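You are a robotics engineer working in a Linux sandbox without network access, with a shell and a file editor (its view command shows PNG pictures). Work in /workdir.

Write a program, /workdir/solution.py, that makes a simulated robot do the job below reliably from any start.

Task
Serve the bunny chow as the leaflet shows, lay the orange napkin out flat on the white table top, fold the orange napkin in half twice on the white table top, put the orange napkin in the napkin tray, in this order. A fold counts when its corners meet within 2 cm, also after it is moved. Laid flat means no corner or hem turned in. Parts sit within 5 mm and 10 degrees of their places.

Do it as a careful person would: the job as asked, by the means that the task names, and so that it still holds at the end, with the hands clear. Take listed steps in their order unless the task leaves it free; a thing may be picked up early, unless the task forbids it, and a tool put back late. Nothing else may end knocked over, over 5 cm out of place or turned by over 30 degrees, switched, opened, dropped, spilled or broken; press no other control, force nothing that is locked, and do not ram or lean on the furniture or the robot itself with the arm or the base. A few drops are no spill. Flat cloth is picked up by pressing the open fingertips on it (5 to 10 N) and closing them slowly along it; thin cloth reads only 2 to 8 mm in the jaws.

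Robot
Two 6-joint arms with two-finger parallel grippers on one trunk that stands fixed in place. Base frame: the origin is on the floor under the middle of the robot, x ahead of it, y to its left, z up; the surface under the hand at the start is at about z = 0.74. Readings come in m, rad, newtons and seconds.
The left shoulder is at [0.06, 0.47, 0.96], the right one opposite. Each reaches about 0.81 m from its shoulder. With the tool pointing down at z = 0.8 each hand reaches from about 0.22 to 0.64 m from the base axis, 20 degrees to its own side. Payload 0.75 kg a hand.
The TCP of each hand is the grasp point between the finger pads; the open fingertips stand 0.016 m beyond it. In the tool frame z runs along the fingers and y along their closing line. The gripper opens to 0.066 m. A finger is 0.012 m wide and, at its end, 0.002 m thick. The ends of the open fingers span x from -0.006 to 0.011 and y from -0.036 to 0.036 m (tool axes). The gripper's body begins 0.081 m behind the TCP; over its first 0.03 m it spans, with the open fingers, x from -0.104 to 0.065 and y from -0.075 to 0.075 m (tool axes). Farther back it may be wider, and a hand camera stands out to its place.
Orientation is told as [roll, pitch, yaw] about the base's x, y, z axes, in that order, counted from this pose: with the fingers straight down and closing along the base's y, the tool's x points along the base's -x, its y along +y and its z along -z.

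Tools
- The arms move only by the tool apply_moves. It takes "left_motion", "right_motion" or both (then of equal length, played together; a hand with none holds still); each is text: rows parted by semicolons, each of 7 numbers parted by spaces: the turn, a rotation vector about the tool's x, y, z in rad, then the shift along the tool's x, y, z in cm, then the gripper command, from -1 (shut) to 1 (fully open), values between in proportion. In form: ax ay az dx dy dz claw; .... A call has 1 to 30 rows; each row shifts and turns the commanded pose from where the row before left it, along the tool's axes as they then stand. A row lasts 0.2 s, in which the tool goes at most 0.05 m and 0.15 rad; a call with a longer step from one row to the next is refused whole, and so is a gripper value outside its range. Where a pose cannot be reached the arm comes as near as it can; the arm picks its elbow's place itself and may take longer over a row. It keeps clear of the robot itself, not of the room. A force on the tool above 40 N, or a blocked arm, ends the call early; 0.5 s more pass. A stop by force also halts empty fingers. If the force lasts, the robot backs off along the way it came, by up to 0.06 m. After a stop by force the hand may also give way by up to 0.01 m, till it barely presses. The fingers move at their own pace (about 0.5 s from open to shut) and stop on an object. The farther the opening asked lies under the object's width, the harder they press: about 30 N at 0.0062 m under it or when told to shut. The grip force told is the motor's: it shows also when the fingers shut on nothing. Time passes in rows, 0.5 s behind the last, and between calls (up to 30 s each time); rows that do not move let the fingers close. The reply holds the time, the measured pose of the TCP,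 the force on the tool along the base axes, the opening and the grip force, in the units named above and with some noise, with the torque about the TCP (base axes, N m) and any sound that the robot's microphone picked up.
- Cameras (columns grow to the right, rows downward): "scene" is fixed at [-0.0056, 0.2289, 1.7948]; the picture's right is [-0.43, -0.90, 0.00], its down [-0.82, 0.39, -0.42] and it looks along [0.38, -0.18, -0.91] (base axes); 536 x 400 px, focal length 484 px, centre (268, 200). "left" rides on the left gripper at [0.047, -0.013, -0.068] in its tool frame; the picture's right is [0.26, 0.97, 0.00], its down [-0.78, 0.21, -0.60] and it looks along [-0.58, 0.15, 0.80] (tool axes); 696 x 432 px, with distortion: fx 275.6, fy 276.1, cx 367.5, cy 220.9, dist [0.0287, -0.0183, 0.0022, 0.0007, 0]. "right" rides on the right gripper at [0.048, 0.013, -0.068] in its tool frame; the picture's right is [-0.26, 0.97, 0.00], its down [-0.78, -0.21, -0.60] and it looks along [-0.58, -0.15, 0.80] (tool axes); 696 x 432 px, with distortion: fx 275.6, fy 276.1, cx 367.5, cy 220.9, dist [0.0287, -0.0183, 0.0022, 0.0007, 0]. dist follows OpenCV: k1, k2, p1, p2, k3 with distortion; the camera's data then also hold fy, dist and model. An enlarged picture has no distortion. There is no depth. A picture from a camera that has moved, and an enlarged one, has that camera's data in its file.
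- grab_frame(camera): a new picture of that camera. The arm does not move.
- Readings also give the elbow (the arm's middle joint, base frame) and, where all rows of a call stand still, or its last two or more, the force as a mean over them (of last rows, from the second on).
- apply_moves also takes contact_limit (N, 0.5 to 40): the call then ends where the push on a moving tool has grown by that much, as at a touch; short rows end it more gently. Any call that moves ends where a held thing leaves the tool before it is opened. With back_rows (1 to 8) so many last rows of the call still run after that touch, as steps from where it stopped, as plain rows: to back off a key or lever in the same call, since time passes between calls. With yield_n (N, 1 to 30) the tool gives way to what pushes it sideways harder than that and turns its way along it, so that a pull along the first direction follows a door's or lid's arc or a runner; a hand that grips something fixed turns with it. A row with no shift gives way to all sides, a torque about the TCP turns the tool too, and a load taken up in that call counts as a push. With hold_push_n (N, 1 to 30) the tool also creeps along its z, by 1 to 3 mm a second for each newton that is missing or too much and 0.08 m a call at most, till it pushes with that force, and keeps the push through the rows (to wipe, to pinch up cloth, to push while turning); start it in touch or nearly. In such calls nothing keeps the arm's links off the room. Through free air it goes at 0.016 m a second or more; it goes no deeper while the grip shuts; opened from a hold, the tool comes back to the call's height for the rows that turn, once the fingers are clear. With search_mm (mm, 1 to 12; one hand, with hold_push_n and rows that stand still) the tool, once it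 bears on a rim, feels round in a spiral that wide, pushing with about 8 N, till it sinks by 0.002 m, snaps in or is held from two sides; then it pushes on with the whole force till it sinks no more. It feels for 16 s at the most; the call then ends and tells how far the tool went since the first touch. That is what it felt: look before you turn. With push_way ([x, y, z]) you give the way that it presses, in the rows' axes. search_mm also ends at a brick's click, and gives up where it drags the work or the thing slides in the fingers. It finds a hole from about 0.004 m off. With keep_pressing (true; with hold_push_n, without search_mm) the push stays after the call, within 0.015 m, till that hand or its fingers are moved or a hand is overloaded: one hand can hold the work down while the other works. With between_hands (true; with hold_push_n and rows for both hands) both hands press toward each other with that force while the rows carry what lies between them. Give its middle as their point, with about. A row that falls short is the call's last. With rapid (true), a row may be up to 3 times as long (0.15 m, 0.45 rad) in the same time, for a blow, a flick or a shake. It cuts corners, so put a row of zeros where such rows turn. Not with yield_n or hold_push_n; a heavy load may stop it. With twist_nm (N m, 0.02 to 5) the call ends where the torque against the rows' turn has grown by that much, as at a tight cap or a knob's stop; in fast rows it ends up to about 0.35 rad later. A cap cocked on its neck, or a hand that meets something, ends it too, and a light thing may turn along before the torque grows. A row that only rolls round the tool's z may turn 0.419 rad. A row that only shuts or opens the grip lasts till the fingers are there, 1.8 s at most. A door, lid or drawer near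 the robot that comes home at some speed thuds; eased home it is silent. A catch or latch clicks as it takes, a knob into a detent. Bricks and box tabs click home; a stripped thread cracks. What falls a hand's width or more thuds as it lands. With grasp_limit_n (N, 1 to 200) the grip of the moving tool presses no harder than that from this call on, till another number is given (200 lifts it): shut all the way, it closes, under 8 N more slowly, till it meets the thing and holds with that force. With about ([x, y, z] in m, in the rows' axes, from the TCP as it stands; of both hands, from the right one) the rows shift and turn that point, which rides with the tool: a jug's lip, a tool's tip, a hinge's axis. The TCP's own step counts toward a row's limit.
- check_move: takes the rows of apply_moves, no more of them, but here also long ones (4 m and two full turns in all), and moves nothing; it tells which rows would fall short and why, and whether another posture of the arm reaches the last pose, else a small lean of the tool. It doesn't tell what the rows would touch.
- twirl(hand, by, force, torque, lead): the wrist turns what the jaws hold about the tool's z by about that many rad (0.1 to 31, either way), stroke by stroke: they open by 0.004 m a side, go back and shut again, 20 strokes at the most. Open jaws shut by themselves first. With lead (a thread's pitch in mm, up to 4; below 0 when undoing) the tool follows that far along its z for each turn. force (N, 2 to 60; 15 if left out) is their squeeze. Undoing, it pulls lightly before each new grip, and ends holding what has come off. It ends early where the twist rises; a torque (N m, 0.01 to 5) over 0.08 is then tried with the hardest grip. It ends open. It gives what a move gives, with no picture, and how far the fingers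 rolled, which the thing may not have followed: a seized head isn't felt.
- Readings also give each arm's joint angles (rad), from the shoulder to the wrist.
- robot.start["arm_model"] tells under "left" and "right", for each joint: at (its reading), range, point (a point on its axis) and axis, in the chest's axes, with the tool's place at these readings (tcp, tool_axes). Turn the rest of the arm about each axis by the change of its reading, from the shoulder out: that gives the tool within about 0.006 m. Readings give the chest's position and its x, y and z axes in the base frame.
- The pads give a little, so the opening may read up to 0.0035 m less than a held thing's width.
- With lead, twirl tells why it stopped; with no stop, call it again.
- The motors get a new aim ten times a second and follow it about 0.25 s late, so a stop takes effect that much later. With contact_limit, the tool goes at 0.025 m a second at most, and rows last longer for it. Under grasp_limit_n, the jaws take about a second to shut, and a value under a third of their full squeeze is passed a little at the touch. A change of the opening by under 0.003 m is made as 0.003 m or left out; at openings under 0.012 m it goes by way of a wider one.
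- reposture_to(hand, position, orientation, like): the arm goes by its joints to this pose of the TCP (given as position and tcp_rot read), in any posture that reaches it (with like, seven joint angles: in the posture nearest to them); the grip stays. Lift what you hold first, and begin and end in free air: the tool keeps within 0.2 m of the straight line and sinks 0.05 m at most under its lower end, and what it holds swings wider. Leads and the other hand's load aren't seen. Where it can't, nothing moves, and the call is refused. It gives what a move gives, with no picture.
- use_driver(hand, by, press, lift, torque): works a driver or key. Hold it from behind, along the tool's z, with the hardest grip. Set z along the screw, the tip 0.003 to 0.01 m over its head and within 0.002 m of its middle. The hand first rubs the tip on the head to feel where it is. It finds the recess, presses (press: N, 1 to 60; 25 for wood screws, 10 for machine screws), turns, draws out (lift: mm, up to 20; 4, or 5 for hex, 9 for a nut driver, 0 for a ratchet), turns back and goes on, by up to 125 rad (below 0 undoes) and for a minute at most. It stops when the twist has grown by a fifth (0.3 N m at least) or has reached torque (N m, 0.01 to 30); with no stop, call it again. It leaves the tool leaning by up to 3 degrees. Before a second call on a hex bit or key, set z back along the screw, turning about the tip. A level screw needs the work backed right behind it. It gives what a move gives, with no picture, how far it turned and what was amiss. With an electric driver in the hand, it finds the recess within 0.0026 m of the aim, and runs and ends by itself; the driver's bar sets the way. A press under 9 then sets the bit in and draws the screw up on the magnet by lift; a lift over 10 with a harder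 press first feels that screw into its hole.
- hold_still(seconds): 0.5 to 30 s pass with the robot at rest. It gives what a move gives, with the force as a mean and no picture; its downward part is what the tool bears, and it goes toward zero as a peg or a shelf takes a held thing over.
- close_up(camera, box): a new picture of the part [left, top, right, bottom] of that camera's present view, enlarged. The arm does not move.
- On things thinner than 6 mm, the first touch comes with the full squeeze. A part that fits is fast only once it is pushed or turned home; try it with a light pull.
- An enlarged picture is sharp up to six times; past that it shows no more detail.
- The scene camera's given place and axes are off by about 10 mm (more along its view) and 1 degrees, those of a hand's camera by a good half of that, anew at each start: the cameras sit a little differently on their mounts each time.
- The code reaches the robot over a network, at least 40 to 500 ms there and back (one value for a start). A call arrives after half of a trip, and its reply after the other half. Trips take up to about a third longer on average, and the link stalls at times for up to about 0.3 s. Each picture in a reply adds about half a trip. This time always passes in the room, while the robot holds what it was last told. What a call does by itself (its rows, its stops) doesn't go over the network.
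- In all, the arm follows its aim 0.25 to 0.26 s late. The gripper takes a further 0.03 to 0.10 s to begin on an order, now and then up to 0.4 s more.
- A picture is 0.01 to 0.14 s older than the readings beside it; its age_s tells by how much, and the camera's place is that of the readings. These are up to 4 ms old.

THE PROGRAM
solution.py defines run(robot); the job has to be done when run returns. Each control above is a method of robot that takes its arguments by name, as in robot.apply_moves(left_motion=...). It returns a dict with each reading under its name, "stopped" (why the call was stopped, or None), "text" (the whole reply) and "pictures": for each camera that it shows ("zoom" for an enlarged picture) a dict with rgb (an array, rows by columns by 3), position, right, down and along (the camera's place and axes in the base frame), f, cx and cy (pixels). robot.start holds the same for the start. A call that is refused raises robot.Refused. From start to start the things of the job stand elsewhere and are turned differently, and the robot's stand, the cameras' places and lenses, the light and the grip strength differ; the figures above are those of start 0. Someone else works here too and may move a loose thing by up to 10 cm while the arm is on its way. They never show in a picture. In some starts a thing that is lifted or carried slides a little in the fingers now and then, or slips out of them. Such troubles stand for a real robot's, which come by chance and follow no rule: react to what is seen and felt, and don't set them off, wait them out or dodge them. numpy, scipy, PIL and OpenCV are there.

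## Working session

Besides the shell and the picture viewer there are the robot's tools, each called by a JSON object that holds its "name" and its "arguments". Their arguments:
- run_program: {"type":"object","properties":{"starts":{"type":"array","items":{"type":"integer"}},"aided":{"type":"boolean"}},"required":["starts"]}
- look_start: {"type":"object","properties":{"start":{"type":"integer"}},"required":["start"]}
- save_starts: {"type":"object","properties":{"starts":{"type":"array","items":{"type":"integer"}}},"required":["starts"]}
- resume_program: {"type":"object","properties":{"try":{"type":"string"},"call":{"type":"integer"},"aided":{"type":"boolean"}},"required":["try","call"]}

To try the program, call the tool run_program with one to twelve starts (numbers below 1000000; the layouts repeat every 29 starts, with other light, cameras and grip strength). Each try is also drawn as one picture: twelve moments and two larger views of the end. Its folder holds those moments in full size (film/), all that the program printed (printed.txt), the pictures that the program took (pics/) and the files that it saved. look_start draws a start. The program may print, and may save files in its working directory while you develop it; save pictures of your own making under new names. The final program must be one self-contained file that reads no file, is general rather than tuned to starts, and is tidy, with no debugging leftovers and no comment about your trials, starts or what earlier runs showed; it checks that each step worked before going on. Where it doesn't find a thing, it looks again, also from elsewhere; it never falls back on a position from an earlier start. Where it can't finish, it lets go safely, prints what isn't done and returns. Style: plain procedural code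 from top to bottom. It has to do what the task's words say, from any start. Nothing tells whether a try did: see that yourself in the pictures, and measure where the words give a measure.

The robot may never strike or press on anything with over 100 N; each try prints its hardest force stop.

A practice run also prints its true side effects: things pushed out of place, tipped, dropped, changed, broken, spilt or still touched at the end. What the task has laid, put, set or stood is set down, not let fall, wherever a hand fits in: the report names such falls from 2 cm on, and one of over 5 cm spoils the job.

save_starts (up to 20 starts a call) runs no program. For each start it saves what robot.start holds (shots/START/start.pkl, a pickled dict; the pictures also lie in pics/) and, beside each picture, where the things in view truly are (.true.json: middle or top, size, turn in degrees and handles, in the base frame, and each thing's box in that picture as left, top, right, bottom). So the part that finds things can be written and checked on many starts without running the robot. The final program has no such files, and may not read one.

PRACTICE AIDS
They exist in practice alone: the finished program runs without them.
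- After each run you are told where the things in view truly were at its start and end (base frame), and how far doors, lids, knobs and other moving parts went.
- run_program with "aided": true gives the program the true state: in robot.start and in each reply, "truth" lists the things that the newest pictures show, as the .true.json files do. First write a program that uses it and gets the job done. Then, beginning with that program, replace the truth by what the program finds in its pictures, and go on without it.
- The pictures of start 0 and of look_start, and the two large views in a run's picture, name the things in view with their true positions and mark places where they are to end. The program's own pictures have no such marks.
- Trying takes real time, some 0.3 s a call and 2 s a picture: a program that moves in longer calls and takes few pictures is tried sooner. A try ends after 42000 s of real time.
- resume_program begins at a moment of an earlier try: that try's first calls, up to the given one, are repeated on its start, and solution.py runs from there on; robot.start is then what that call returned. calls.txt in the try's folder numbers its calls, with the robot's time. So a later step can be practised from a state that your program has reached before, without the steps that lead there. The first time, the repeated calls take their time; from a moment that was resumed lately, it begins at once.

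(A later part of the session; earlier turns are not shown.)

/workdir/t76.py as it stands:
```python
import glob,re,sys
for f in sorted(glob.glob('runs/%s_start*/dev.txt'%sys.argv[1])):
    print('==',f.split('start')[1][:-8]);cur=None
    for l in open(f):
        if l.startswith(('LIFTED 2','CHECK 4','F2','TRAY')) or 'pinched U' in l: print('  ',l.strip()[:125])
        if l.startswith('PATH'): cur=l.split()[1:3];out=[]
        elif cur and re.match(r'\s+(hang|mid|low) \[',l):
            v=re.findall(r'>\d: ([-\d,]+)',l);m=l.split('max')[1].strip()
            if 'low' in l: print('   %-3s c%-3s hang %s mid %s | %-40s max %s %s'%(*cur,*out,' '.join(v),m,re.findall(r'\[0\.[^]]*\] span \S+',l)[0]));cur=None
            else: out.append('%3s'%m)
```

{"name": "run_program", "arguments": {"starts": [118,119,120,98,96,89,100,115,92,90,99,110], "aided": true}}

```text
start 118: the program ran to its end; ended at 1206 s after 765 calls; force stops 0; side effects: none; picture: runs/193_start118/film.png
truly, at the start (base frame, m): serving board middle [0.314, -0.221, 0.748], turned 91.0 degrees; curry-filled loaf middle [0.547, -0.224, 0.77], turned 0.0 degrees; bread plug middle [0.465, -0.168, 0.752], turned 75.0 degrees; sambal spoon middle [0.489, -0.012, 0.746], turned 53.0 degrees; carrot sambal dish middle [0.495, -0.325, 0.756], turned 16.0 degrees; chutney dish middle [0.372, -0.393, 0.756], turned 81.0 degrees; raita dish middle [0.533, -0.417, 0.756], turned -43.0 degrees; orange napkin middle [0.443, 0.175, 0.763], its own corners [[0.427, 0.206, 0.741], [0.385, 0.115, 0.762], [0.442, 0.046, 0.741], [0.521, 0.225, 0.744]], 27% lying open; white table top top [0.506, 0.04, 0.74], turned -90.0 degrees; tray top [0.346, 0.463, 0.745], turned -79.0 degrees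; leaflet middle [0.714, -0.152, 0.873], turned -89.0 degrees
truly, at the end (base frame, m): serving board middle [0.316, -0.284, 0.748], turned 92.0 degrees; curry-filled loaf middle [0.317, -0.348, 0.779], turned 92.0 degrees; bread plug middle [0.317, -0.349, 0.812], turned 92.0 degrees; sambal spoon middle [0.37, -0.244, 0.755], turned 91.0 degrees; carrot sambal dish middle [0.265, -0.274, 0.765], turned -162.0 degrees; chutney dish middle [0.264, -0.21, 0.765], turned 173.0 degrees; raita dish middle [0.319, -0.24, 0.765], turned 63.0 degrees; orange napkin middle [0.375, 0.003, 0.747], its own corners [[0.44, -0.08, 0.741], [0.443, 0.0, 0.741], [0.438, -0.046, 0.741], [0.454, -0.075, 0.741]], 27% lying open; white table top top [0.506, 0.04, 0.74], turned -90.0 degrees; tray top [0.346, 0.463, 0.745], turned -79.0 degrees; napkin tray middle [0.346, 0.463, 0.754], turned -79.0 degrees; leaflet middle [0.714, -0.152, 0.873], turned -89.0 degrees

start 119: the program ran to its end; ended at 1144 s after 734 calls; force stops 0; side effects: none; picture: runs/193_start119/film.png
truly, at the start (base frame, m): serving board middle [0.263, -0.196, 0.748], turned -91.0 degrees; curry-filled loaf middle [0.436, -0.282, 0.77], turned 85.0 degrees; bread plug middle [0.407, 0.0, 0.752], turned 158.0 degrees; sambal spoon middle [0.424, -0.1, 0.746], turned -175.0 degrees; carrot sambal dish middle [0.399, -0.385, 0.756], turned -76.0 degrees; chutney dish middle [0.389, -0.163, 0.756], turned 176.0 degrees; raita dish middle [0.343, -0.473, 0.756], turned 29.0 degrees; orange napkin middle [0.373, 0.183, 0.758], its own corners [[0.348, 0.197, 0.741], [0.331, 0.107, 0.746], [0.41, 0.06, 0.743], [0.429, 0.27, 0.741]], 30% lying open; white table top top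 [0.456, 0.04, 0.74], turned -90.0 degrees; tray top [0.365, 0.44, 0.745], turned -117.0 degrees; leaflet middle [0.654, -0.123, 0.873], turned -88.0 degrees
truly, at the end (base frame, m): serving board middle [0.285, -0.281, 0.748], turned -90.0 degrees; curry-filled loaf middle [0.286, -0.218, 0.779], turned 90.0 degrees; bread plug middle [0.287, -0.219, 0.812], turned 90.0 degrees; sambal spoon middle [0.227, -0.319, 0.755], turned -91.0 degrees; carrot sambal dish middle [0.334, -0.293, 0.765], turned -167.0 degrees; chutney dish middle [0.334, -0.357, 0.765], turned 85.0 degrees; raita dish middle [0.28, -0.326, 0.765], turned 118.0 degrees; orange napkin middle [0.351, 0.434, 0.747], its own corners [[0.258, 0.395, 0.748], [0.259, 0.396, 0.746], [0.26, 0.401, 0.746], [0.259, 0.398, 0.751]], 26% lying open; white table top top [0.456, 0.04, 0.74], turned -90.0 degrees; tray top [0.365, 0.44, 0.745], turned -117.0 degrees; napkin tray middle [0.365, 0.44, 0.754], turned -117.0 degrees

start 120: the program ran to its end; ended at 1065 s after 700 calls; force stops 0; side effects: none; picture: runs/193_start120/film.png
truly, at the start (base frame, m): serving board middle [0.306, -0.225, 0.748], turned -90.0 degrees; curry-filled loaf middle [0.489, -0.283, 0.77], turned -157.0 degrees; bread plug middle [0.54, -0.162, 0.752], turned 11.0 degrees; sambal spoon middle [0.498, -0.047, 0.746], turned 32.0 degrees; carrot sambal dish middle [0.386, -0.446, 0.756], turned -2.0 degrees; chutney dish middle [0.38, -0.026, 0.756], turned 93.0 degrees; raita dish middle [0.306, -0.435, 0.756], turned -119.0 degrees; orange napkin middle [0.464, 0.106, 0.757], its own corners [[0.443, 0.14, 0.74], [0.389, 0.057, 0.761], [0.429, -0.034, 0.742], [0.568, 0.156, 0.741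]], 36% lying open; white table top top [0.506, -0.01, 0.74], turned -90.0 degrees; tray top [0.449, 0.347, 0.745], turned -73.0 degrees; leaflet middle [0.716, -0.152, 0.873], turned -88.0 degrees; napkin tray middle [0.449, 0.347, 0.754], turned -73.0 degrees
truly, at the end (base frame, m): serving board middle [0.307, -0.28, 0.748], turned -89.0 degrees; curry-filled loaf middle [0.307, -0.217, 0.779], turned 91.0 degrees; bread plug middle [0.309, -0.217, 0.812], turned -89.0 degrees; sambal spoon middle [0.25, -0.318, 0.755], turned -90.0 degrees; carrot sambal dish middle [0.357, -0.291, 0.765], turned -79.0 degrees; chutney dish middle [0.357, -0.355, 0.765], turned 4.0 degrees; raita dish middle [0.303, -0.324, 0.765], turned -73.0 degrees; orange napkin middle [0.445, 0.343, 0.748], its own corners [[0.4, 0.255, 0.749], [0.396, 0.256, 0.749], [0.396, 0.26, 0.748], [0.4, 0.258, 0.75]], 26% lying open; white table top top [0.506, -0.01, 0.74], turned -90.0 degrees; tray top [0.449, 0.347, 0.745], turned -73.0 degrees; napkin tray middle [0.449, 0.347, 0.754], turned -73.0 degrees

start 98: the program ran to its end; ended at 1024 s after 600 calls; force stops 0; side effects: none; picture: runs/193_start98/film.png
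truly, at the start (base frame, m): serving board middle [0.331, -0.171, 0.748], turned -87.0 degrees; curry-filled loaf middle [0.585, -0.171, 0.77], turned 12.0 degrees; bread plug middle [0.614, -0.347, 0.752], turned -130.0 degrees; sambal spoon middle [0.515, -0.032, 0.746], turned 78.0 degrees; carrot sambal dish middle [0.469, -0.132, 0.756], turned 95.0 degrees; chutney dish middle [0.465, -0.326, 0.756], turned -104.0 degrees; raita dish middle [0.425, -0.479, 0.756], turned -96.0 degrees; orange napkin middle [0.429, 0.175, 0.762], its own corners [[0.419, 0.213, 0.741], [0.424, 0.091, 0.744], [0.427, 0.04, 0.741], [0.511, 0.244, 0.744]], 28% lying open; white table top top [0.556, 0.04, 0.74], turned -90.0 degrees; tray top [0.355, 0.346, 0.745], turned -91.0 degrees; leaflet middle [0.761, -0.127, 0.873], turned -90.0 degrees; napkin tray middle [0.355, 0.346, 0.754], turned -91.0 degrees
truly, at the end (base frame, m): serving board middle [0.341, -0.277, 0.748], turned -86.0 degrees; curry-filled loaf middle [0.337, -0.214, 0.779], turned -86.0 degrees; bread plug middle [0.338, -0.214, 0.812], turned 95.0 degrees; sambal spoon middle [0.288, -0.32, 0.755], turned -86.0 degrees; carrot sambal dish middle [0.391, -0.286, 0.765], turned 112.0 degrees; chutney dish middle [0.395, -0.35, 0.765], turned 170.0 degrees; raita dish middle [0.339, -0.322, 0.765], turned -125.0 degrees; orange napkin middle [0.354, 0.34, 0.748], its own corners [[0.291, 0.264, 0.749], [0.293, 0.264, 0.747], [0.29, 0.271, 0.746], [0.28, 0.277, 0.752]], 27% lying open; white table top top [0.556, 0.04, 0.74], turned -90.0 degrees; tray top [0.355, 0.346, 0.745], turned -91.0 degrees; napkin tray middle [0.355, 0.346, 0.754], turned -91.0 degrees

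start 96: the program ran to its end; ended at 1174 s after 756 calls; force stops 0; side effects: none; picture: runs/193_start96/film.png
truly, at the start (base frame, m): serving board middle [0.245, -0.292, 0.748], turned -82.0 degrees; curry-filled loaf middle [0.466, -0.352, 0.77], turned 116.0 degrees; bread plug middle [0.443, -0.255, 0.752], turned 169.0 degrees; sambal spoon middle [0.468, -0.148, 0.746], turned 15.0 degrees; carrot sambal dish middle [0.403, -0.448, 0.756], turned 95.0 degrees; chutney dish middle [0.485, -0.489, 0.756], turned 12.0 degrees; raita dish middle [0.353, -0.537, 0.756], turned -30.0 degrees; orange napkin middle [0.353, 0.073, 0.758], its own corners [[0.319, 0.087, 0.741], [0.363, -0.029, 0.757], [0.4, -0.047, 0.741], [0.4, 0.174, 0.741]], 33% lying open; white table top top [0.456, -0.06, 0.74], turned -90.0 degrees; tray top [0.358, 0.328, 0.745], turned -99.0 degrees; leaflet middle [0.644, -0.21, 0.873], turned -90.0 degrees; napkin tray middle [0.358, 0.328, 0.754], turned -99.0 degrees
truly, at the end (base frame, m): serving board middle [0.276, -0.292, 0.748], turned -84.0 degrees; curry-filled loaf middle [0.271, -0.228, 0.779], turned 96.0 degrees; bread plug middle [0.27, -0.229, 0.812], turned 96.0 degrees; sambal spoon middle [0.224, -0.339, 0.755], turned -84.0 degrees; carrot sambal dish middle [0.326, -0.298, 0.765], turned 56.0 degrees; chutney dish middle [0.335, -0.362, 0.765], turned -71.0 degrees; raita dish middle [0.276, -0.336, 0.765], turned -128.0 degrees; orange napkin middle [0.386, 0.038, 0.75], its own corners [[0.435, -0.074, 0.741], [0.431, -0.071, 0.741], [0.433, 0.028, 0.741], [0.462, 0.143, 0.753]], 33% lying open; white table top top [0.456, -0.06, 0.74], turned -90.0 degrees; tray top [0.358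, 0.328, 0.745], turned -99.0 degrees; napkin tray middle [0.358, 0.328, 0.754], turned -99.0 degrees; leaflet middle [0.644, -0.21, 0.873], turned -90.0 degrees

start 89: the program ran to its end; ended at 1175 s after 773 calls; force stops 0; side effects: none; picture: runs/193_start89/film.png
truly, at the start (base frame, m): serving board middle [0.314, -0.221, 0.748], turned 91.0 degrees; curry-filled loaf middle [0.547, -0.224, 0.77], turned 0.0 degrees; bread plug middle [0.465, -0.168, 0.752], turned 75.0 degrees; sambal spoon middle [0.489, -0.012, 0.746], turned 53.0 degrees; carrot sambal dish middle [0.495, -0.325, 0.756], turned 16.0 degrees; chutney dish middle [0.372, -0.393, 0.756], turned 81.0 degrees; raita dish middle [0.533, -0.417, 0.756], turned -43.0 degrees; orange napkin middle [0.443, 0.174, 0.763], its own corners [[0.427, 0.206, 0.741], [0.385, 0.115, 0.762], [0.442, 0.046, 0.741], [0.521, 0.225, 0.744]], 27% lying open; white table top top [0.506, 0.04, 0.74], turned -90.0 degrees; tray top [0.346, 0.463, 0.745], turned -79.0 degrees; leaflet middle [0.714, -0.152, 0.873], turned -89.0 degrees
truly, at the end (base frame, m): serving board middle [0.317, -0.281, 0.748], turned 92.0 degrees; curry-filled loaf middle [0.319, -0.345, 0.779], turned 92.0 degrees; bread plug middle [0.32, -0.343, 0.812], turned 92.0 degrees; sambal spoon middle [0.371, -0.242, 0.755], turned 93.0 degrees; carrot sambal dish middle [0.266, -0.271, 0.765], turned -162.0 degrees; chutney dish middle [0.265, -0.208, 0.765], turned 174.0 degrees; raita dish middle [0.32, -0.238, 0.765], turned 65.0 degrees; orange napkin middle [0.386, -0.005, 0.745], its own corners [[0.474, -0.061, 0.741], [0.447, -0.08, 0.743], [0.442, -0.079, 0.742], [0.46, -0.069, 0.744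]], 27% lying open; white table top top [0.506, 0.04, 0.74], turned -90.0 degrees; tray top [0.346, 0.463, 0.745], turned -79.0 degrees; napkin tray middle [0.346, 0.463, 0.754], turned -79.0 degrees; leaflet middle [0.714, -0.152, 0.873], turned -89.0 degrees

start 100: the program ran to its end; ended at 1013 s after 607 calls; force stops 0; side effects: none; picture: runs/193_start100/film.png
truly, at the start (base frame, m): serving board middle [0.319, -0.219, 0.748], turned -88.0 degrees; curry-filled loaf middle [0.512, -0.316, 0.77], turned -111.0 degrees; bread plug middle [0.318, -0.527, 0.752], turned -5.0 degrees; sambal spoon middle [0.523, -0.102, 0.746], turned -70.0 degrees; carrot sambal dish middle [0.562, -0.445, 0.756], turned 80.0 degrees; chutney dish middle [0.366, -0.397, 0.756], turned -163.0 degrees; raita dish middle [0.291, -0.387, 0.756], turned 123.0 degrees; orange napkin middle [0.392, 0.056, 0.756], its own corners [[0.351, 0.074, 0.74], [0.337, 0.007, 0.755], [0.47, -0.067, 0.741], [0.454, 0.163, 0.743]], 35% lying open; white table top top [0.506, -0.01, 0.74], turned -90.0 degrees; tray top [0.331, 0.303, 0.745], turned -92.0 degrees; leaflet middle [0.692, -0.094, 0.873], turned -95.0 degrees; napkin tray middle [0.331, 0.303, 0.754], turned -92.0 degrees
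truly, at the end (base frame, m): serving board middle [0.323, -0.303, 0.748], turned -87.0 degrees; curry-filled loaf middle [0.321, -0.24, 0.779], turned 93.0 degrees; bread plug middle [0.322, -0.239, 0.812], turned 93.0 degrees; sambal spoon middle [0.269, -0.345, 0.755], turned -87.0 degrees; carrot sambal dish middle [0.373, -0.312, 0.765], turned 84.0 degrees; chutney dish middle [0.376, -0.375, 0.765], turned 112.0 degrees; raita dish middle [0.321, -0.347, 0.765], turned 67.0 degrees; orange napkin middle [0.323, 0.302, 0.748], its own corners [[0.258, 0.228, 0.747], [0.253, 0.229, 0.746], [0.251, 0.243, 0.746], [0.255, 0.235, 0.749]], 26% lying open; white table top top [0.506, -0.01, 0.74], turned -90.0 degrees; tray top [0.331, 0.303, 0.745], turned -92.0 degrees; napkin tray middle [0.331, 0.303, 0.754], turned -92.0 degrees

start 115: the program ran to its end; ended at 995 s after 613 calls; force stops 0; side effects: none; picture: runs/193_start115/film.png
truly, at the start (base frame, m): serving board middle [0.245, -0.225, 0.748], turned -81.0 degrees; curry-filled loaf middle [0.487, -0.409, 0.77], turned 21.0 degrees; bread plug middle [0.398, -0.298, 0.752], turned 39.0 degrees; sambal spoon middle [0.42, -0.154, 0.746], turned 109.0 degrees; carrot sambal dish middle [0.228, -0.439, 0.756], turned -165.0 degrees; chutney dish middle [0.511, -0.301, 0.756], turned 32.0 degrees; raita dish middle [0.501, -0.161, 0.756], turned -27.0 degrees; orange napkin middle [0.323, 0.099, 0.759], its own corners [[0.299, 0.117, 0.74], [0.271, 0.044, 0.749], [0.338, -0.029, 0.741], [0.404, 0.162, 0.741]], 30% lying open; white table top top [0.456, -0.01, 0.74], turned -90.0 degrees; tray top [0.395, 0.43, 0.745], turned -99.0 degrees; leaflet middle [0.663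, -0.126, 0.873], turned -90.0 degrees
truly, at the end (base frame, m): serving board middle [0.305, -0.288, 0.748], turned -78.0 degrees; curry-filled loaf middle [0.291, -0.227, 0.779], turned 102.0 degrees; bread plug middle [0.292, -0.227, 0.812], turned 103.0 degrees; sambal spoon middle [0.258, -0.34, 0.755], turned -78.0 degrees; carrot sambal dish middle [0.356, -0.29, 0.765], turned 129.0 degrees; chutney dish middle [0.37, -0.352, 0.765], turned -47.0 degrees; raita dish middle [0.311, -0.332, 0.765], turned 59.0 degrees; orange napkin middle [0.388, 0.428, 0.748], its own corners [[0.307, 0.37, 0.747], [0.306, 0.37, 0.746], [0.307, 0.374, 0.746], [0.31, 0.369, 0.748]], 26% lying open; white table top top [0.456, -0.01, 0.74], turned -90.0 degrees; tray top [0.395, 0.43, 0.745], turned -99.0 degrees; napkin tray middle [0.395, 0.43, 0.754], turned -99.0 degrees

start 92: the program ran to its end; ended at 1214 s after 745 calls; force stops 0; side effects: none; picture: runs/193_start92/film.png
truly, at the start (base frame, m): serving board middle [0.328, -0.271, 0.748], turned -88.0 degrees; curry-filled loaf middle [0.518, -0.321, 0.77], turned -5.0 degrees; bread plug middle [0.603, -0.318, 0.752], turned -85.0 degrees; sambal spoon middle [0.504, -0.141, 0.746], turned 44.0 degrees; carrot sambal dish middle [0.59, -0.513, 0.756], turned 118.0 degrees; chutney dish middle [0.546, -0.425, 0.756], turned -122.0 degrees; raita dish middle [0.296, -0.529, 0.756], turned -164.0 degrees; orange napkin middle [0.461, 0.053, 0.763], its own corners [[0.442, 0.082, 0.74], [0.4, 0.023, 0.754], [0.485, -0.08, 0.741], [0.515, 0.132, 0.743]], 29% lying open; white table top top [0.556, -0.06, 0.74], turned -90.0 degrees; tray top [0.428, 0.373, 0.745], turned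 -123.0 degrees; leaflet middle [0.758, -0.249, 0.873], turned -88.0 degrees; napkin tray middle [0.428, 0.373, 0.754], turned -123.0 degrees
truly, at the end (base frame, m): serving board middle [0.327, -0.286, 0.748], turned -87.0 degrees; curry-filled loaf middle [0.325, -0.222, 0.779], turned 93.0 degrees; bread plug middle [0.327, -0.22, 0.812], turned 93.0 degrees; sambal spoon middle [0.272, -0.326, 0.755], turned -87.0 degrees; carrot sambal dish middle [0.376, -0.296, 0.765], turned 46.0 degrees; chutney dish middle [0.38, -0.359, 0.765], turned 152.0 degrees; raita dish middle [0.324, -0.33, 0.765], turned 139.0 degrees; orange napkin middle [0.421, 0.371, 0.748], its own corners [[0.325, 0.346, 0.748], [0.322, 0.351, 0.746], [0.328, 0.354, 0.746], [0.33, 0.348, 0.754]], 27% lying open; white table top top [0.556, -0.06, 0.74], turned -90.0 degrees; tray top [0.428, 0.373, 0.745], turned -123.0 degrees; napkin tray middle [0.428, 0.373, 0.754], turned -123.0 degrees

start 90: the program ran to its end; ended at 1304 s after 771 calls; force stops 0; side effects: none; picture: runs/193_start90/film.png
truly, at the start (base frame, m): serving board middle [0.263, -0.196, 0.748], turned -91.0 degrees; curry-filled loaf middle [0.436, -0.282, 0.77], turned 85.0 degrees; bread plug middle [0.407, 0.0, 0.752], turned 158.0 degrees; sambal spoon middle [0.424, -0.1, 0.746], turned -175.0 degrees; carrot sambal dish middle [0.399, -0.385, 0.756], turned -76.0 degrees; chutney dish middle [0.389, -0.163, 0.756], turned 176.0 degrees; raita dish middle [0.343, -0.473, 0.756], turned 29.0 degrees; orange napkin middle [0.373, 0.183, 0.758], its own corners [[0.348, 0.197, 0.741], [0.331, 0.107, 0.746], [0.41, 0.06, 0.743], [0.429, 0.27, 0.741]], 30% lying open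; white table top top [0.456, 0.04, 0.74], turned -90.0 degrees; tray top [0.365, 0.44, 0.745], turned -117.0 degrees; leaflet middle [0.654, -0.123, 0.873], turned -88.0 degrees; napkin tray middle [0.365, 0.44, 0.754], turned -117.0 degrees
truly, at the end (base frame, m): serving board middle [0.294, -0.281, 0.748], turned -88.0 degrees; curry-filled loaf middle [0.292, -0.218, 0.779], turned -88.0 degrees; bread plug middle [0.294, -0.22, 0.812], turned -88.0 degrees; sambal spoon middle [0.239, -0.325, 0.755], turned -88.0 degrees; carrot sambal dish middle [0.344, -0.291, 0.765], turned -165.0 degrees; chutney dish middle [0.347, -0.355, 0.765], turned 88.0 degrees; raita dish middle [0.292, -0.326, 0.765], turned 120.0 degrees; orange napkin middle [0.382, 0.008, 0.745], its own corners [[0.481, -0.014, 0.749], [0.427, 0.009, 0.742], [0.437, -0.079, 0.741], [0.447, -0.07, 0.741]], 29% lying open; white table top top [0.456, 0.04, 0.74], turned -90.0 degrees; tray top [0.365, 0.44, 0.745], turned -117.0 degrees; napkin tray middle [0.365, 0.44, 0.754], turned -117.0 degrees; leaflet middle [0.654, -0.123, 0.873], turned -88.0 degrees

start 99: the program ran to its end; ended at 1019 s after 607 calls; force stops 0; side effects: none; picture: runs/193_start99/film.png
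truly, at the start (base frame, m): serving board middle [0.354, -0.242, 0.748], turned -80.0 degrees; curry-filled loaf middle [0.327, -0.578, 0.77], turned -21.0 degrees; bread plug middle [0.589, -0.322, 0.752], turned -62.0 degrees; sambal spoon middle [0.563, -0.186, 0.746], turned -64.0 degrees; carrot sambal dish middle [0.591, -0.488, 0.756], turned -33.0 degrees; chutney dish middle [0.441, -0.539, 0.756], turned 61.0 degrees; raita dish middle [0.382, -0.466, 0.756], turned 83.0 degrees; orange napkin middle [0.511, 0.106, 0.76], its own corners [[0.489, 0.116, 0.74], [0.452, 0.057, 0.756], [0.509, -0.024, 0.741], [0.598, 0.18, 0.744]], 30% lying open; white table top top [0.556, -0.06, 0.74], turned -90.0 degrees; tray top [0.466, 0.298, 0.745], turned -106.0 degrees; napkin tray middle [0.466, 0.298, 0.754], turned -106.0 degrees; leaflet middle [0.754, -0.231, 0.873], turned -89.0 degrees
truly, at the end (base frame, m): serving board middle [0.369, -0.329, 0.748], turned -80.0 degrees; curry-filled loaf middle [0.358, -0.267, 0.779], turned 101.0 degrees; bread plug middle [0.358, -0.268, 0.812], turned 101.0 degrees; sambal spoon middle [0.32, -0.38, 0.755], turned -81.0 degrees; carrot sambal dish middle [0.419, -0.332, 0.765], turned -114.0 degrees; chutney dish middle [0.431, -0.395, 0.765], turned -18.0 degrees; raita dish middle [0.373, -0.373, 0.765], turned -177.0 degrees; orange napkin middle [0.455, 0.294, 0.748], its own corners [[0.369, 0.245, 0.747], [0.369, 0.244, 0.746], [0.373, 0.25, 0.746], [0.371, 0.247, 0.753]], 26% lying open; white table top top [0.556, -0.06, 0.74], turned -90.0 degrees; tray top [0.466, 0.298, 0.745], turned -106.0 degrees; napkin tray middle [0.466, 0.298, 0.754], turned -106.0 degrees

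start 110: the program ran to its end; ended at 1135 s after 655 calls; force stops 0; side effects: none; picture: runs/193_start110/film.png
truly, at the start (base frame, m): serving board middle [0.319, -0.168, 0.748], turned -90.0 degrees; curry-filled loaf middle [0.472, -0.209, 0.77], turned 47.0 degrees; bread plug middle [0.565, -0.223, 0.752], turned -6.0 degrees; sambal spoon middle [0.52, -0.091, 0.746], turned -44.0 degrees; carrot sambal dish middle [0.483, -0.301, 0.756], turned -108.0 degrees; chutney dish middle [0.401, -0.406, 0.756], turned -93.0 degrees; raita dish middle [0.527, -0.397, 0.756], turned -157.0 degrees; orange napkin middle [0.445, 0.194, 0.76], its own corners [[0.427, 0.22, 0.741], [0.451, 0.106, 0.748], [0.458, 0.061, 0.741], [0.512, 0.27, 0.744]], 27% lying open; white table top top [0.506, 0.04, 0.74], turned -90.0 degrees; tray top [0.443, 0.449, 0.745], turned -110.0 degrees
truly, at the end (base frame, m): serving board middle [0.333, -0.273, 0.748], turned -87.0 degrees; curry-filled loaf middle [0.33, -0.21, 0.779], turned -87.0 degrees; bread plug middle [0.329, -0.21, 0.812], turned 93.0 degrees; sambal spoon middle [0.278, -0.315, 0.755], turned -88.0 degrees; carrot sambal dish middle [0.383, -0.282, 0.765], turned -122.0 degrees; chutney dish middle [0.387, -0.346, 0.765], turned 178.0 degrees; raita dish middle [0.331, -0.317, 0.765], turned -125.0 degrees; orange napkin middle [0.373, -0.002, 0.744], its own corners [[0.415, -0.088, 0.741], [0.445, -0.069, 0.741], [0.439, -0.073, 0.741], [0.449, -0.069, 0.742]], 27% lying open; white table top top [0.506, 0.04, 0.74], turned -90.0 degrees; tray top [0.443, 0.449, 0.745], turned -110.0 degrees; napkin tray middle [0.443, 0.449, 0.754], turned -110.0 degrees; leaflet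 middle [0.702, -0.207, 0.873], turned -90.0 degrees
```

```bash
cd /workdir && python3 t76.py 193 | cut -c1-130; grep -h "CHECK 2" runs/193_start*/dev.txt
```

```text
== 100
   pinched U 35 L 33 shift 6/5 y -4,6 top 20
   LIFTED 2 seen [[118, 117], [122, 120]] true [112 121 113 121] [-18 -26 -18 -28] h [47, 42] [0.0021, 0.0027] True
   Z0  c0   hang  47 mid  34 | -22,-11,-2 -23,-2,-2 -24,-3,-1           max 25 [0.0018, 0.0027] span -3
   Z0  c0   hang  47 mid  35 | -23,-8,-2 -28,-5,-2 -29,-5,-1            max 29 [0.0018, 0.0027] span -1
   TF  c0   hang  44 mid  24 | -18,-3,0 -24,-6,0 -22,-2,1               max 24 [0.0018, 0.0027] span -0
   BR  c0   hang  38 mid  28 | -20,-5,-1 -26,-8,-1 -25,-5,1             max 27 [0.0018, 0.0027] span -1
   N1  c0   hang  49 mid  49 | -25,-8,-1 -29,-8,-1 -24,-4,1             max 30 [0.0018, 0.0027] span -1
   SM  c0   hang  42 mid  28 | -14,-2,0 -19,-3,0 -21,-4,2               max 22 [0.0018, 0.0027] span -2
   TB  c0   hang  49 mid  32 | -18,-4,0 -23,-3,0 -23,-4,2               max 24 [0.0018, 0.0024] span -1
   LN  c0   hang  55 mid  36 | -20,-5,0 -23,-4,0 -23,-4,2               max 24 [0.0018, 0.0024] span -0
   DL  c0   hang  48 mid  29 | -16,-1,0 -24,-4,0 -19,0,2                max 25 [0.0018, 0.0024] span -1
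   Z0  c0   hang  41 mid  31 | -16,-1,0 -26,-7,0 -22,-4,2               max 27 [0.0018, 0.0024] span -1
   CHECK 4 true 29 top 27 excess [1. 4.] unfilled 0.062 hump 19
   F2 max 29 rel 6,3,-2 -4,-2,-2 -22,-6,-2 c3 [445. -87.   3.] open 0.26 top 27
   TRAY max 17 rel 7,3,-2 6,-2,-3 -8,-4,-3 c3 [255. 235.   9.] open 0.26 top 24
== 110
   pinched U 59 L 61 shift -9/-10 y -5,-19 top 22
   LIFTED 2 seen [[119, 114], [122, 109]] true [114 108 112 106] [-17 -26 -19 -25] h [47, 44] [0.0024, 0.0024] True
   pinched U 44 L 39 shift 8/8 y -11,-1 top 22
   LIFTED 2 seen [[124, 129], [113, 124]] true [103 125 102  89] [-23 -11 -23 -32] h [45, 45] [0.0048, 0.0063] False
   pinched U 35 L 31 shift -0/-0 y -0,-4 top 22
   LIFTED 2 seen [[117, 123], [121, 118]] true [115 121 111  85] [-13 -14 -15 -37] h [46, 45] [0.0033, 0.0042] False
   Z0  c0   hang  49 mid  50 | -8,-4,0 31,16,0 -12,0,1                  max 46 [0.0033, 0.0042] span -3
   Z0  c0   hang  42 mid  42 | -7,-3,0 29,13,0 -12,-2,1                 max 44 [0.0033, 0.0042] span -2
   TB  c0   hang  41 mid  44 | -8,-4,0 27,13,0 -14,-2,1                 max 44 [0.0033, 0.0042] span -2
   LN  c0   hang  43 mid  40 | -13,-8,0 23,12,0 -16,-4,1                max 42 [0.0033, 0.0042] span -1
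   DL  c0   hang  41 mid  40 | -6,-3,0 29,16,0 -11,2,1                  max 42 [0.0027, 0.0042] span -3
   TF  c0   hang  41 mid  36 | -7,-3,0 25,14,0 -9,1,1                   max 37 [0.0027, 0.0042] span -1
   BR  c0   hang  39 mid  38 | -6,-3,0 28,13,0 -9,-1,1                  max 40 [0.0027, 0.0042] span -0
   N1  c0   hang  45 mid  41 | -14,-5,0 22,14,0 -13,1,2                 max 41 [0.0027, 0.0042] span -2
   SM  c0   hang  43 mid  39 | -8,-4,0 26,13,0 -13,-1,1                 max 42 [0.0027, 0.0042] span -3
   Z0  c0   hang  39 mid  38 | -7,-3,0 27,12,0 -11,-1,1                 max 41 [0.0027, 0.0042] span -3
   CHECK 4 true 39 top 23 excess [ 7. 14.] unfilled 0.123 hump 11
   F2 max 39 rel -33,-21,-1 -4,0,-1 -10,-5,-1 c3 [449. -69.   2.] open 0.27 top 23
== 115
   pinched U 33 L 32 shift -0/-0 y 3,-3 top 24
   LIFTED 2 seen [[119, 118], [123, 119]] true [119 116 120 116] [-16 -12 -15 -13] h [43, 43] [0.0026, 0.0031] True
   Z0  c0   hang  20 mid  17 | -8,-3,0 -9,0,0 -11,-3,1                  max 12 [0.0026, 0.0031] span -2
   Z0  c0   hang  17 mid  16 | -8,-2,0 -9,-1,0 -12,-4,0                 max 13 [0.0026, 0.0031] span -2
   DL  c0   hang  17 mid  14 | -6,-1,0 -8,1,0 -10,0,1                   max 10 [0.0026, 0.0031] span -3
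   TF  c0   hang  16 mid  13 | -8,-2,0 -9,2,0 -10,-1,1                  max 10 [0.0026, 0.0031] span -0
   BR  c0   hang  17 mid  12 | -6,0,0 -7,0,0 -9,-1,1                    max 9 [0.0026, 0.0032] span -2
   N1  c0   hang  17 mid  29 | -14,-6,-1 -13,-4,-1 -15,-7,0             max 17 [0.0026, 0.0031] span -2
   SM  c0   hang  30 mid  20 | -9,-2,0 -10,3,0 -11,0,1                  max 11 [0.0026, 0.0031] span -2
   TB  c0   hang  13 mid  16 | -7,-1,0 -10,1,0 -11,-3,1                 max 12 [0.0026, 0.003] span -2
   LN  c0   hang  16 mid  17 | -12,-4,0 -11,0,0 -12,-4,0                max 13 [0.0026, 0.003] span -1
   Z0  c0   hang  21 mid  18 | -8,-2,0 -10,-1,0 -11,-4,1                max 12 [0.0026, 0.003] span -2
   CHECK 4 true 12 top 14 excess [1. 1.] unfilled 0.051 hump 11
   F2 max 12 rel -1,-3,-1 -3,-3,-1 -11,-5,-1 c3 [449. -68.   2.] open 0.27 top 14
   TRAY max 6 rel 0,-3,-1 0,-4,-2 -4,-4,-2 c3 [310. 369.   8.] open 0.26 top 16
== 118
   pinched U 31 L 26 shift 5/4 y 8,10 top 18
   LIFTED 2 seen [[131, 125], [126, 128]] true [116 121 128 129] [-22 -17 -14 -13] h [43, 45] [0.0018, 0.0018] True
   pinched U 31 L 31 shift 3/3 y -3,-0 top 20
   LIFTED 2 seen [[116, 121], [125, 124]] true [119 119 128 124] [-14 -17   3 -16] h [44, 45] [0.0025, 0.0018] True
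   pinched U 42 L 24 shift 9/0 y -4,0 top 22
   LIFTED 2 seen [[114, 119], [118, 119]] true [ 96 115 121 114] [-39 -22  -4 -25] h [46, 46] [0.0035, 0.0021] False
   pinched U 50 L 29 shift 5/-8 y -7,-6 top 23
   LIFTED 2 seen [[138, 120], [124, 117]] true [ 91 113 125 104] [-49 -24  -3 -29] h [46, 44] [0.0016, 0.0023] False
   pinched U 34 L 33 shift 1/-2 y 15,4 top 23
   LIFTED 2 seen [[116, 122], [107, 115]] true [106 111 131  98] [-28 -26  27 -31] h [45, 46] [0.0016, 0.0025] False
   Z0  c0   hang  77 mid  72 | 12,-48,0 -9,26,0 -21,20,0                max 77 [0.0016, 0.0025] span -1
   Z0  c0   hang  73 mid  66 | 4,-44,0 -8,35,0 -20,31,0                 max 80 [0.0016, 0.0025] span -2
   Z0  c0   hang  74 mid  73 | 1,-47,0 -10,33,0 -23,27,0                max 80 [0.0016, 0.0025] span -0
   CHECK 4 true 80 top 27 excess [ 5. 16.] unfilled 0.131 hump 20
   F2 max 80 rel -15,-3,0 -1,76,0 -12,31,0 c3 [454. -75.   1.] open 0.27 top 27
== 119
   pinched U 34 L 27 shift 1/-1 y 2,3 top 23
   LIFTED 2 seen [[120, 120], [123, 120]] true [118 120 119 126] [-17 -15 -15 -13] h [42, 43] [0.0032, 0.002] True
   pinched U 30 L 23 shift -2/-4 y 7,-7 top 21
   LIFTED 2 seen [[117, 119], [122, 122]] true [118 120 118 118] [-18 -22 -19 -24] h [44, 44] [0.0024, 0.004] True
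   Z0  c0   hang  20 mid  23 | -11,-7,0 -13,-2,1 -12,-3,5               max 13 [0.0024, 0.004] span -1
   Z0  c0   hang  15 mid  19 | -9,-6,0 -11,-4,2 -11,-4,6                max 13 [0.0024, 0.0044] span -1
   N1  c0   hang  17 mid  24 | -11,-5,0 -13,-5,2 -12,-5,6               max 14 [0.0024, 0.004] span -0
   SM  c0   hang  10 mid  18 | -10,-4,0 -12,0,1 -11,0,6                 max 13 [0.0024, 0.004] span -1
   TB  c0   hang  17 mid  18 | -9,-3,0 -12,0,1 -11,0,6                  max 13 [0.0024, 0.004] span -1
   LN  c0   hang  14 mid  19 | -10,-4,0 -12,-2,1 -11,-1,6               max 13 [0.0024, 0.004] span -2
   DL  c0   hang  13 mid  18 | -8,-3,0 -10,0,1 -9,1,5                   max 10 [0.0024, 0.004] span 0
   TF  c0   hang  16 mid  15 | -8,-3,0 -11,-1,2 -9,0,6                  max 11 [0.0024, 0.004] span -2
   BR  c0   hang  19 mid  15 | -9,-3,1 -10,-2,2 -9,-1,6                 max 11 [0.0024, 0.004] span -1
   Z0  c0   hang  16 mid  20 | -9,-3,0 -11,-1,2 -10,0,6                 max 12 [0.0024, 0.004] span -1
   CHECK 4 true 12 top 15 excess [-1. -1.] unfilled 0.029 hump 10
   F2 max 12 rel 2,0,-4 -1,2,-6 -10,-1,-6 c3 [451. -74.   7.] open 0.26 top 15
   TRAY max 7 rel 3,0,-3 2,1,-5 -3,0,-5 c3 [259. 398.  11.] open 0.26 top 15
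== 120
   pinched U 32 L 32 shift 2/1 y -3,1 top 21
   LIFTED 2 seen [[126, 123], [124, 125]] true [117 121 117 124] [-18 -11 -21 -11] h [41, 42] [0.004, 0.0019] True
   pinched U 34 L 32 shift -1/-3 y -2,-6 top 17
   LIFTED 2 seen [[120, 122], [124, 120]] true [120 116 117 118] [-23 -19 -26 -20] h [44, 43] [0.0025, 0.0025] True
   Z0  c0   hang  28 mid  16 | -9,-3,0 -11,2,1 -10,0,2                  max 11 [0.0028, 0.0028] span -2
   Z0  c0   hang  22 mid  14 | -9,0,0 -10,0,2 -10,-2,2                  max 11 [0.0028, 0.0025] span 0
   BR  c0   hang  17 mid  11 | -8,1,1 -9,-1,2 -10,-3,2                  max 11 [0.0028, 0.0025] span -0
   N1  c0   hang  29 mid  21 | -11,-1,-1 -12,-3,1 -14,-4,1              max 14 [0.0028, 0.0025] span -1
   SM  c0   hang  28 mid  18 | -10,0,0 -13,1,1 -12,-1,2                 max 13 [0.0028, 0.0028] span -0
   TB  c0   hang  23 mid  17 | -9,1,1 -13,-1,1 -13,-3,2                 max 14 [0.0025, 0.0025] span -4
   LN  c0   hang  21 mid  22 | -11,-2,-1 -14,-2,0 -15,-5,1              max 16 [0.0025, 0.0025] span -3
   DL  c0   hang  23 mid  13 | -9,1,1 -11,0,2 -10,-1,2                  max 11 [0.0025, 0.0025] span -3
   TF  c0   hang  22 mid  13 | -9,1,1 -11,-2,1 -11,-3,2                 max 12 [0.0025, 0.0025] span -2
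   Z0  c0   hang  20 mid  16 | -9,1,1 -11,-2,2 -12,-4,2                 max 13 [0.0028, 0.0025] span -1
   CHECK 4 true 12 top 15 excess [1. 2.] unfilled 0.047 hump 10
   F2 max 12 rel 3,0,-1 1,-3,-1 -9,-3,-2 c3 [446. -70.   5.] open 0.27 top 15
   TRAY max 6 rel 3,-1,-1 1,-4,-1 -3,-3,-2 c3 [400. 258.  10.] open 0.26 top 22
== 89
   pinched U 29 L 16 shift 2/8 y -0,9 top 21
   LIFTED 2 seen [[122, 120], [123, 128]] true [117 121 117 137] [-18  -7 -20   5] h [44, 43] [0.0027, 0.0019] True
   pinched U 26 L 17 shift 5/5 y -3,10 top 21
   LIFTED 2 seen [[123, 123], [123, 132]] true [118 118 107 134] [-24 -13 -30  -3] h [46, 45] [0.0043, 0.0019] False
   pinched U 18 L 17 shift -3/-5 y 8,4 top 20
   LIFTED 2 seen [[121, 120], [125, 119]] true [120 108 109 120] [-17 -23 -24 -18] h [44, 44] [0.0021, 0.0102] True
   pinched U 41 L 40 shift -12/-16 y 3,-12 top 28
   LIFTED 2 seen [[120, 122], [122, 116]] true [118 107 112 115] [-18 -26 -22 -24] h [46, 44] [0.0019, 0.0027] True
   pinched U 51 L 15 shift 23/6 y -22,12 top 22
   LIFTED 2 seen [[129, 120], [108, 125]] true [ 81 119 102 127] [-46 -20 -33 -16] h [44, 46] [0.0019, 0.0029] False
   pinched U 20 L 19 shift 6/6 y 2,17 top 22
   LIFTED 2 seen [[114, 122], [114, 127]] true [110 119  98 128] [-23 -15 -30 -12] h [44, 45] [0.0019, 0.0034] False
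   Z0  c0   hang  32 mid  36 | -2,2,1 -32,-5,0 -24,-5,2                 max 32 [0.0019, 0.0034] span -1
   Z0  c0   hang  33 mid  32 | -3,2,1 -26,-3,1 -22,-4,3                 max 26 [0.0019, 0.0034] span -2
   TB  c0   hang  34 mid  40 | -3,3,1 -28,-4,2 -24,-5,3                 max 29 [0.0019, 0.0033] span -3
   LN  c0   hang  37 mid  45 | -3,3,1 -35,-8,1 -21,-2,3                 max 36 [0.0018, 0.0033] span -3
   DL  c0   hang  39 mid  40 | -2,2,1 -35,-9,1 -20,-3,3                 max 36 [0.0018, 0.0033] span -3
   Z0  c0   hang  41 mid  40 | -5,2,1 -38,-10,1 -23,-6,3                max 39 [0.0018, 0.0033] span 1
   CHECK 4 true 37 top 24 excess [ 8. 10.] unfilled 0.101 hump 21
   F2 max 37 rel 14,8,-3 -13,-11,-1 -18,-10,-2 c3 [460. -69.   4.] open 0.27 top 24
== 90
   pinched U 34 L 6 shift 5/2 y -1,6 top 21
   LIFTED 2 seen [[121, 120], [131, 131]] true [115 118 132 133] [-16 -15  -3  -4] h [44, 44] [0.0023, 0.002] True
   pinched U 16 L 11 shift -3/-1 y 6,-1 top 19
   LIFTED 2 seen [[121, 118], [129, 130]] true [114 120 130 133] [-15 -15  -1  -6] h [46, 43] [0.0023, 0.002] True
   pinched U 22 L 19 shift 2/3 y 1,1 top 19
   LIFTED 2 seen [[122, 119], [129, 119]] true [116 118 129 118] [-20 -23  -9 -23] h [45, 42] [0.0051, 0.0027] True
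   pinched U 27 L 30 shift 0/1 y -0,-1 top 21
   LIFTED 2 seen [[120, 118], [128, 118]] true [120 118 128 117] [-20 -25 -13 -25] h [44, 45] [0.0023, 0.0023] True
   pinched U 36 L 29 shift 3/3 y 0,-1 top 22
   LIFTED 2 seen [[119, 118], [122, 120]] true [118 119 123 122] [-23 -17 -20 -15] h [45, 46] [0.0027, 0.002] True
   Z0  c0   hang  77 mid  75 | 4,-69,0 -37,-53,10 -7,-5,0               max 69 [0.0027, 0.002] span -3
   Z0  c0   hang  79 mid  81 | 10,-86,1 -43,-64,9 -11,-10,0             max 86 [0.0027, 0.002] span -2
   Z0  c0   hang  86 mid  87 | 11,-88,1 -43,-67,10 -10,-9,0             max 89 [0.0027, 0.002] span -2
   CHECK 4 true 89 top 29 excess [15. 29.] unfilled 0.180 hump 9
   F2 max 89 rel 43,49,8 -6,81,1 -11,-7,0 c3 [447. -70.   1.] open 0.29 top 29
== 92
   pinched U 44 L 39 shift 4/2 y -6,-6 top 19
   LIFTED 2 seen [[124, 120], [111, 121]] true [101 117 112 119] [-31 -16 -30 -17] h [43, 41] [0.0023, 0.004] False
   pinched U 19 L 18 shift -1/-3 y 6,7 top 19
   LIFTED 2 seen [[124, 123], [123, 121]] true [118 115 116 118] [-24 -21 -31 -24] h [44, 44] [0.0017, 0.005] True
   pinched U 57 L 39 shift -10/-1 y -4,-2 top 21
   LIFTED 2 seen [[127, 125], [122, 118]] true [117  94 115 117] [-29 -28 -36 -24] h [42, 43] [0.0015, 0.0027] False
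   pinched U 19 L 21 shift 5/2 y -1,6 top 17
   LIFTED 2 seen [[123, 121], [120, 119]] true [115 111 115 119] [-29 -20 -33 -22] h [43, 44] [0.0023, 0.0025] True
   Z0  c0   hang  30 mid  23 | -9,-1,0 -17,-6,1 -15,-12,8               max 21 [0.0023, 0.0025] span -1
   Z0  c0   hang  32 mid  25 | -8,0,0 -17,-6,1 -13,-11,8                max 19 [0.0024, 0.0025] span -2
   BR  c0   hang  34 mid  20 | -8,1,0 -14,-5,2 -12,-11,8                max 18 [0.0024, 0.0025] span -0
   N1  c0   hang  38 mid  20 | -8,1,0 -14,-3,2 -13,-9,8                 max 18 [0.0024, 0.0025] span -0
   SM  c0   hang  21 mid  25 | -10,0,0 -20,-6,1 -16,-12,8               max 22 [0.0024, 0.0025] span -1
   TB  c0   hang  25 mid  22 | -7,1,0 -12,-3,2 -11,-10,8                max 17 [0.0025, 0.0025] span 0
   LN  c0   hang  34 mid  19 | -8,1,0 -14,0,1 -11,-6,7                  max 14 [0.0024, 0.0025] span -4
   DL  c0   hang  29 mid  19 | -7,1,0 -15,-3,2 -10,-7,8                 max 15 [0.0024, 0.0025] span -3
   TF  c0   hang  27 mid  16 | -7,3,0 -14,-3,2 -10,-8,8                 max 15 [0.0024, 0.0025] span -2
   Z0  c0   hang  23 mid  18 | -8,2,0 -15,-4,1 -11,-10,8                max 17 [0.0024, 0.0025] span -1
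   CHECK 4 true 14 top 14 excess [1. 3.] unfilled 0.038 hump 10
   F2 max 14 rel 6,-4,-7 0,-9,-8 -8,-7,-8 c3 [459. -74.   9.] open 0.27 top 14
   TRAY max 12 rel 4,-3,-6 2,-8,-8 -4,-5,-8 c3 [330. 348.  14.] open 0.27 top 18
== 96
   pinched U 31 L 32 shift 1/1 y 2,5 top 21
   LIFTED 2 seen [[129, 127], [137, 123]] true [125 115 136 115] [-10 -17  24   4] h [43, 44] [0.0018, 0.0021] True
   pinched U 35 L 15 shift -2/-9 y 2,-6 top 16
   LIFTED 2 seen [[139, 134], [138, 125]] true [126 118 146 116] [ -7 -11  41  10] h [44, 44] [0.004, 0.0019] False
   pinched U 31 L 9 shift -0/-1 y 2,1 top 17
   LIFTED 2 seen [[142, 135], [130, 122]] true [127 113 153 115] [ -8 -15  57  14] h [44, 44] [0.0018, 0.0019] False
   Z0  c0   hang 167 mid 170 | 23,-105,0 -36,-216,13 -1,6,0             max 226 [0.0018, 0.0019] span -2
   Z0  c0   hang 219 mid 217 | -10,-98,-1 -52,-215,12 -5,1,0            max 221 [0.0018, 0.0019] span -2
   TB  c0   hang 204 mid 208 | -8,-95,0 -51,-208,15 -6,6,0              max 219 [0.0018, 0.0019] span -1
   Z0  c0   hang 214 mid 212 | -8,-99,-1 -51,-210,13 -6,3,0             max 217 [0.0018, 0.0019] span -2
   CHECK 4 true 219 top 35 excess [15. 84.] unfilled 0.271 hump 24
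   F2 max 219 rel -82,-203,-12 -85,-199,-12 -58,-104,-12 c3 [462. 143.  13.] open 0.33 top 35
== 98
   pinched U 46 L 36 shift -1/2 y -3,-8 top 20
   LIFTED 2 seen [[123, 121], [124, 116]] true [116 103 114 118] [-15 -26 -14 -19] h [45, 43] [0.0027, 0.0023] True
   Z0  c0   hang  48 mid  30 | -17,-12,0 -18,-3,3 -1,8,6                max 26 [0.0027, 0.0023] span -2
   Z0  c0   hang  43 mid  27 | -14,-9,0 -16,-2,4 1,10,6                 max 26 [0.0027, 0.0023] span -3
   N1  c0   hang  32 mid  28 | -13,-6,0 -12,-2,4 6,11,6                 max 27 [0.0027, 0.0023] span -1
   SM  c0   hang  33 mid  28 | -13,-6,0 -14,-1,3 4,12,6                 max 26 [0.0027, 0.0023] span -3
   TB  c0   hang  36 mid  14 | -12,-5,0 -12,-1,4 0,8,8                  max 19 [0.0027, 0.0023] span -2
   LN  c0   hang  34 mid  23 | -11,-5,0 -12,-1,4 5,12,6                 max 24 [0.0027, 0.0023] span -1
   DL  c0   hang  33 mid  24 | -9,-3,1 -11,2,5 7,14,6                   max 23 [0.0027, 0.0023] span -1
   TF  c0   hang  33 mid  23 | -9,-3,1 -10,-1,4 8,13,6                  max 23 [0.0027, 0.0023] span -2
   BR  c0   hang  15 mid  26 | -10,-3,1 -10,1,4 9,15,6                  max 26 [0.0027, 0.0023] span -2
   Z0  c0   hang  30 mid  24 | -10,-3,1 -11,0,4 8,14,5                  max 24 [0.0027, 0.0023] span -3
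   CHECK 4 true 25 top 23 excess [ 9. 11.] unfilled 0.078 hump 12
   F2 max 25 rel 17,14,-1 17,17,-5 6,14,-6 c3 [433. -86.   7.] open 0.28 top 23
   TRAY max 19 rel 13,10,-3 14,12,-5 6,10,-6 c3 [280. 277.  12.] open 0.27 top 28
== 99
   pinched U 34 L 35 shift 2/2 y 2,-4 top 20
   LIFTED 2 seen [[118, 117], [118, 118]] true [113 114 119 114] [-14 -24 -19 -24] h [45, 45] [0.0024, 0.003] True
   Z0  c0   hang  27 mid  21 | -13,1,0 -12,8,0 -10,8,7                  max 15 [0.0024, 0.003] span -2
   Z0  c0   hang  30 mid  22 | -14,2,0 -14,5,0 -12,5,7                  max 15 [0.0024, 0.003] span -2
   BR  c0   hang  34 mid  18 | -13,2,0 -12,4,0 -13,2,7                  max 15 [0.0024, 0.003] span -1
   N1  c0   hang  27 mid  23 | -15,1,0 -13,5,0 -13,3,7                  max 15 [0.0024, 0.003] span -2
   SM  c0   hang  31 mid  25 | -13,2,0 -11,8,0 -11,7,7                  max 14 [0.0024, 0.003] span -3
   TB  c0   hang  28 mid  19 | -13,1,0 -14,4,0 -13,3,7                  max 15 [0.0024, 0.0028] span -2
   LN  c0   hang  26 mid  26 | -16,-1,0 -15,3,0 -14,1,8                 max 16 [0.0024, 0.0028] span -2
   DL  c0   hang  32 mid  18 | -12,2,0 -13,6,0 -12,4,7                  max 14 [0.0024, 0.003] span -1
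   TF  c0   hang  33 mid  18 | -12,3,0 -14,4,0 -12,3,7                  max 14 [0.0024, 0.0028] span -1
   Z0  c0   hang  28 mid  19 | -13,2,0 -14,4,0 -13,3,7                  max 15 [0.0024, 0.0028] span -1
   CHECK 4 true 14 top 14 excess [-1.  1.] unfilled 0.051 hump 9
   F2 max 14 rel 1,-1,-7 2,1,-7 -12,2,-7 c3 [444. -79.   8.] open 0.26 top 14
   TRAY max 8 rel 2,-1,-6 3,-1,-7 -3,1,-7 c3 [371. 247.  13.] open 0.26 top 17
CHECK 2 true 3 top 11 excess [-3.  4.] unfilled 0.037 hump 6
CHECK 2 true 10 top 11 excess [-2.  5.] unfilled 0.046 hump 5
CHECK 2 true 4 top 14 excess [-5.  2.] unfilled 0.039 hump 9
CHECK 2 true 2 top 9 excess [-1.  2.] unfilled 0.041 hump 5
CHECK 2 true 6 top 12 excess [-5.  2.] unfilled 0.017 hump 6
CHECK 2 true 7 top 11 excess [-1. -2.] unfilled 0.027 hump 6
CHECK 2 true 3 top 9 excess [-1.  0.] unfilled 0.026 hump 4
CHECK 2 true 9 top 12 excess [-2.  1.] unfilled 0.034 hump 6
CHECK 2 true 7 top 16 excess [-2.  2.] unfilled 0.051 hump 12
CHECK 2 true 33 top 16 excess [-3.  0.] unfilled 0.058 hump 10
CHECK 2 true 7 top 13 excess [0. 1.] unfilled 0.052 hump 8
CHECK 2 true 8 top 7 excess [-0.  1.] unfilled 0.045 hump 4
```

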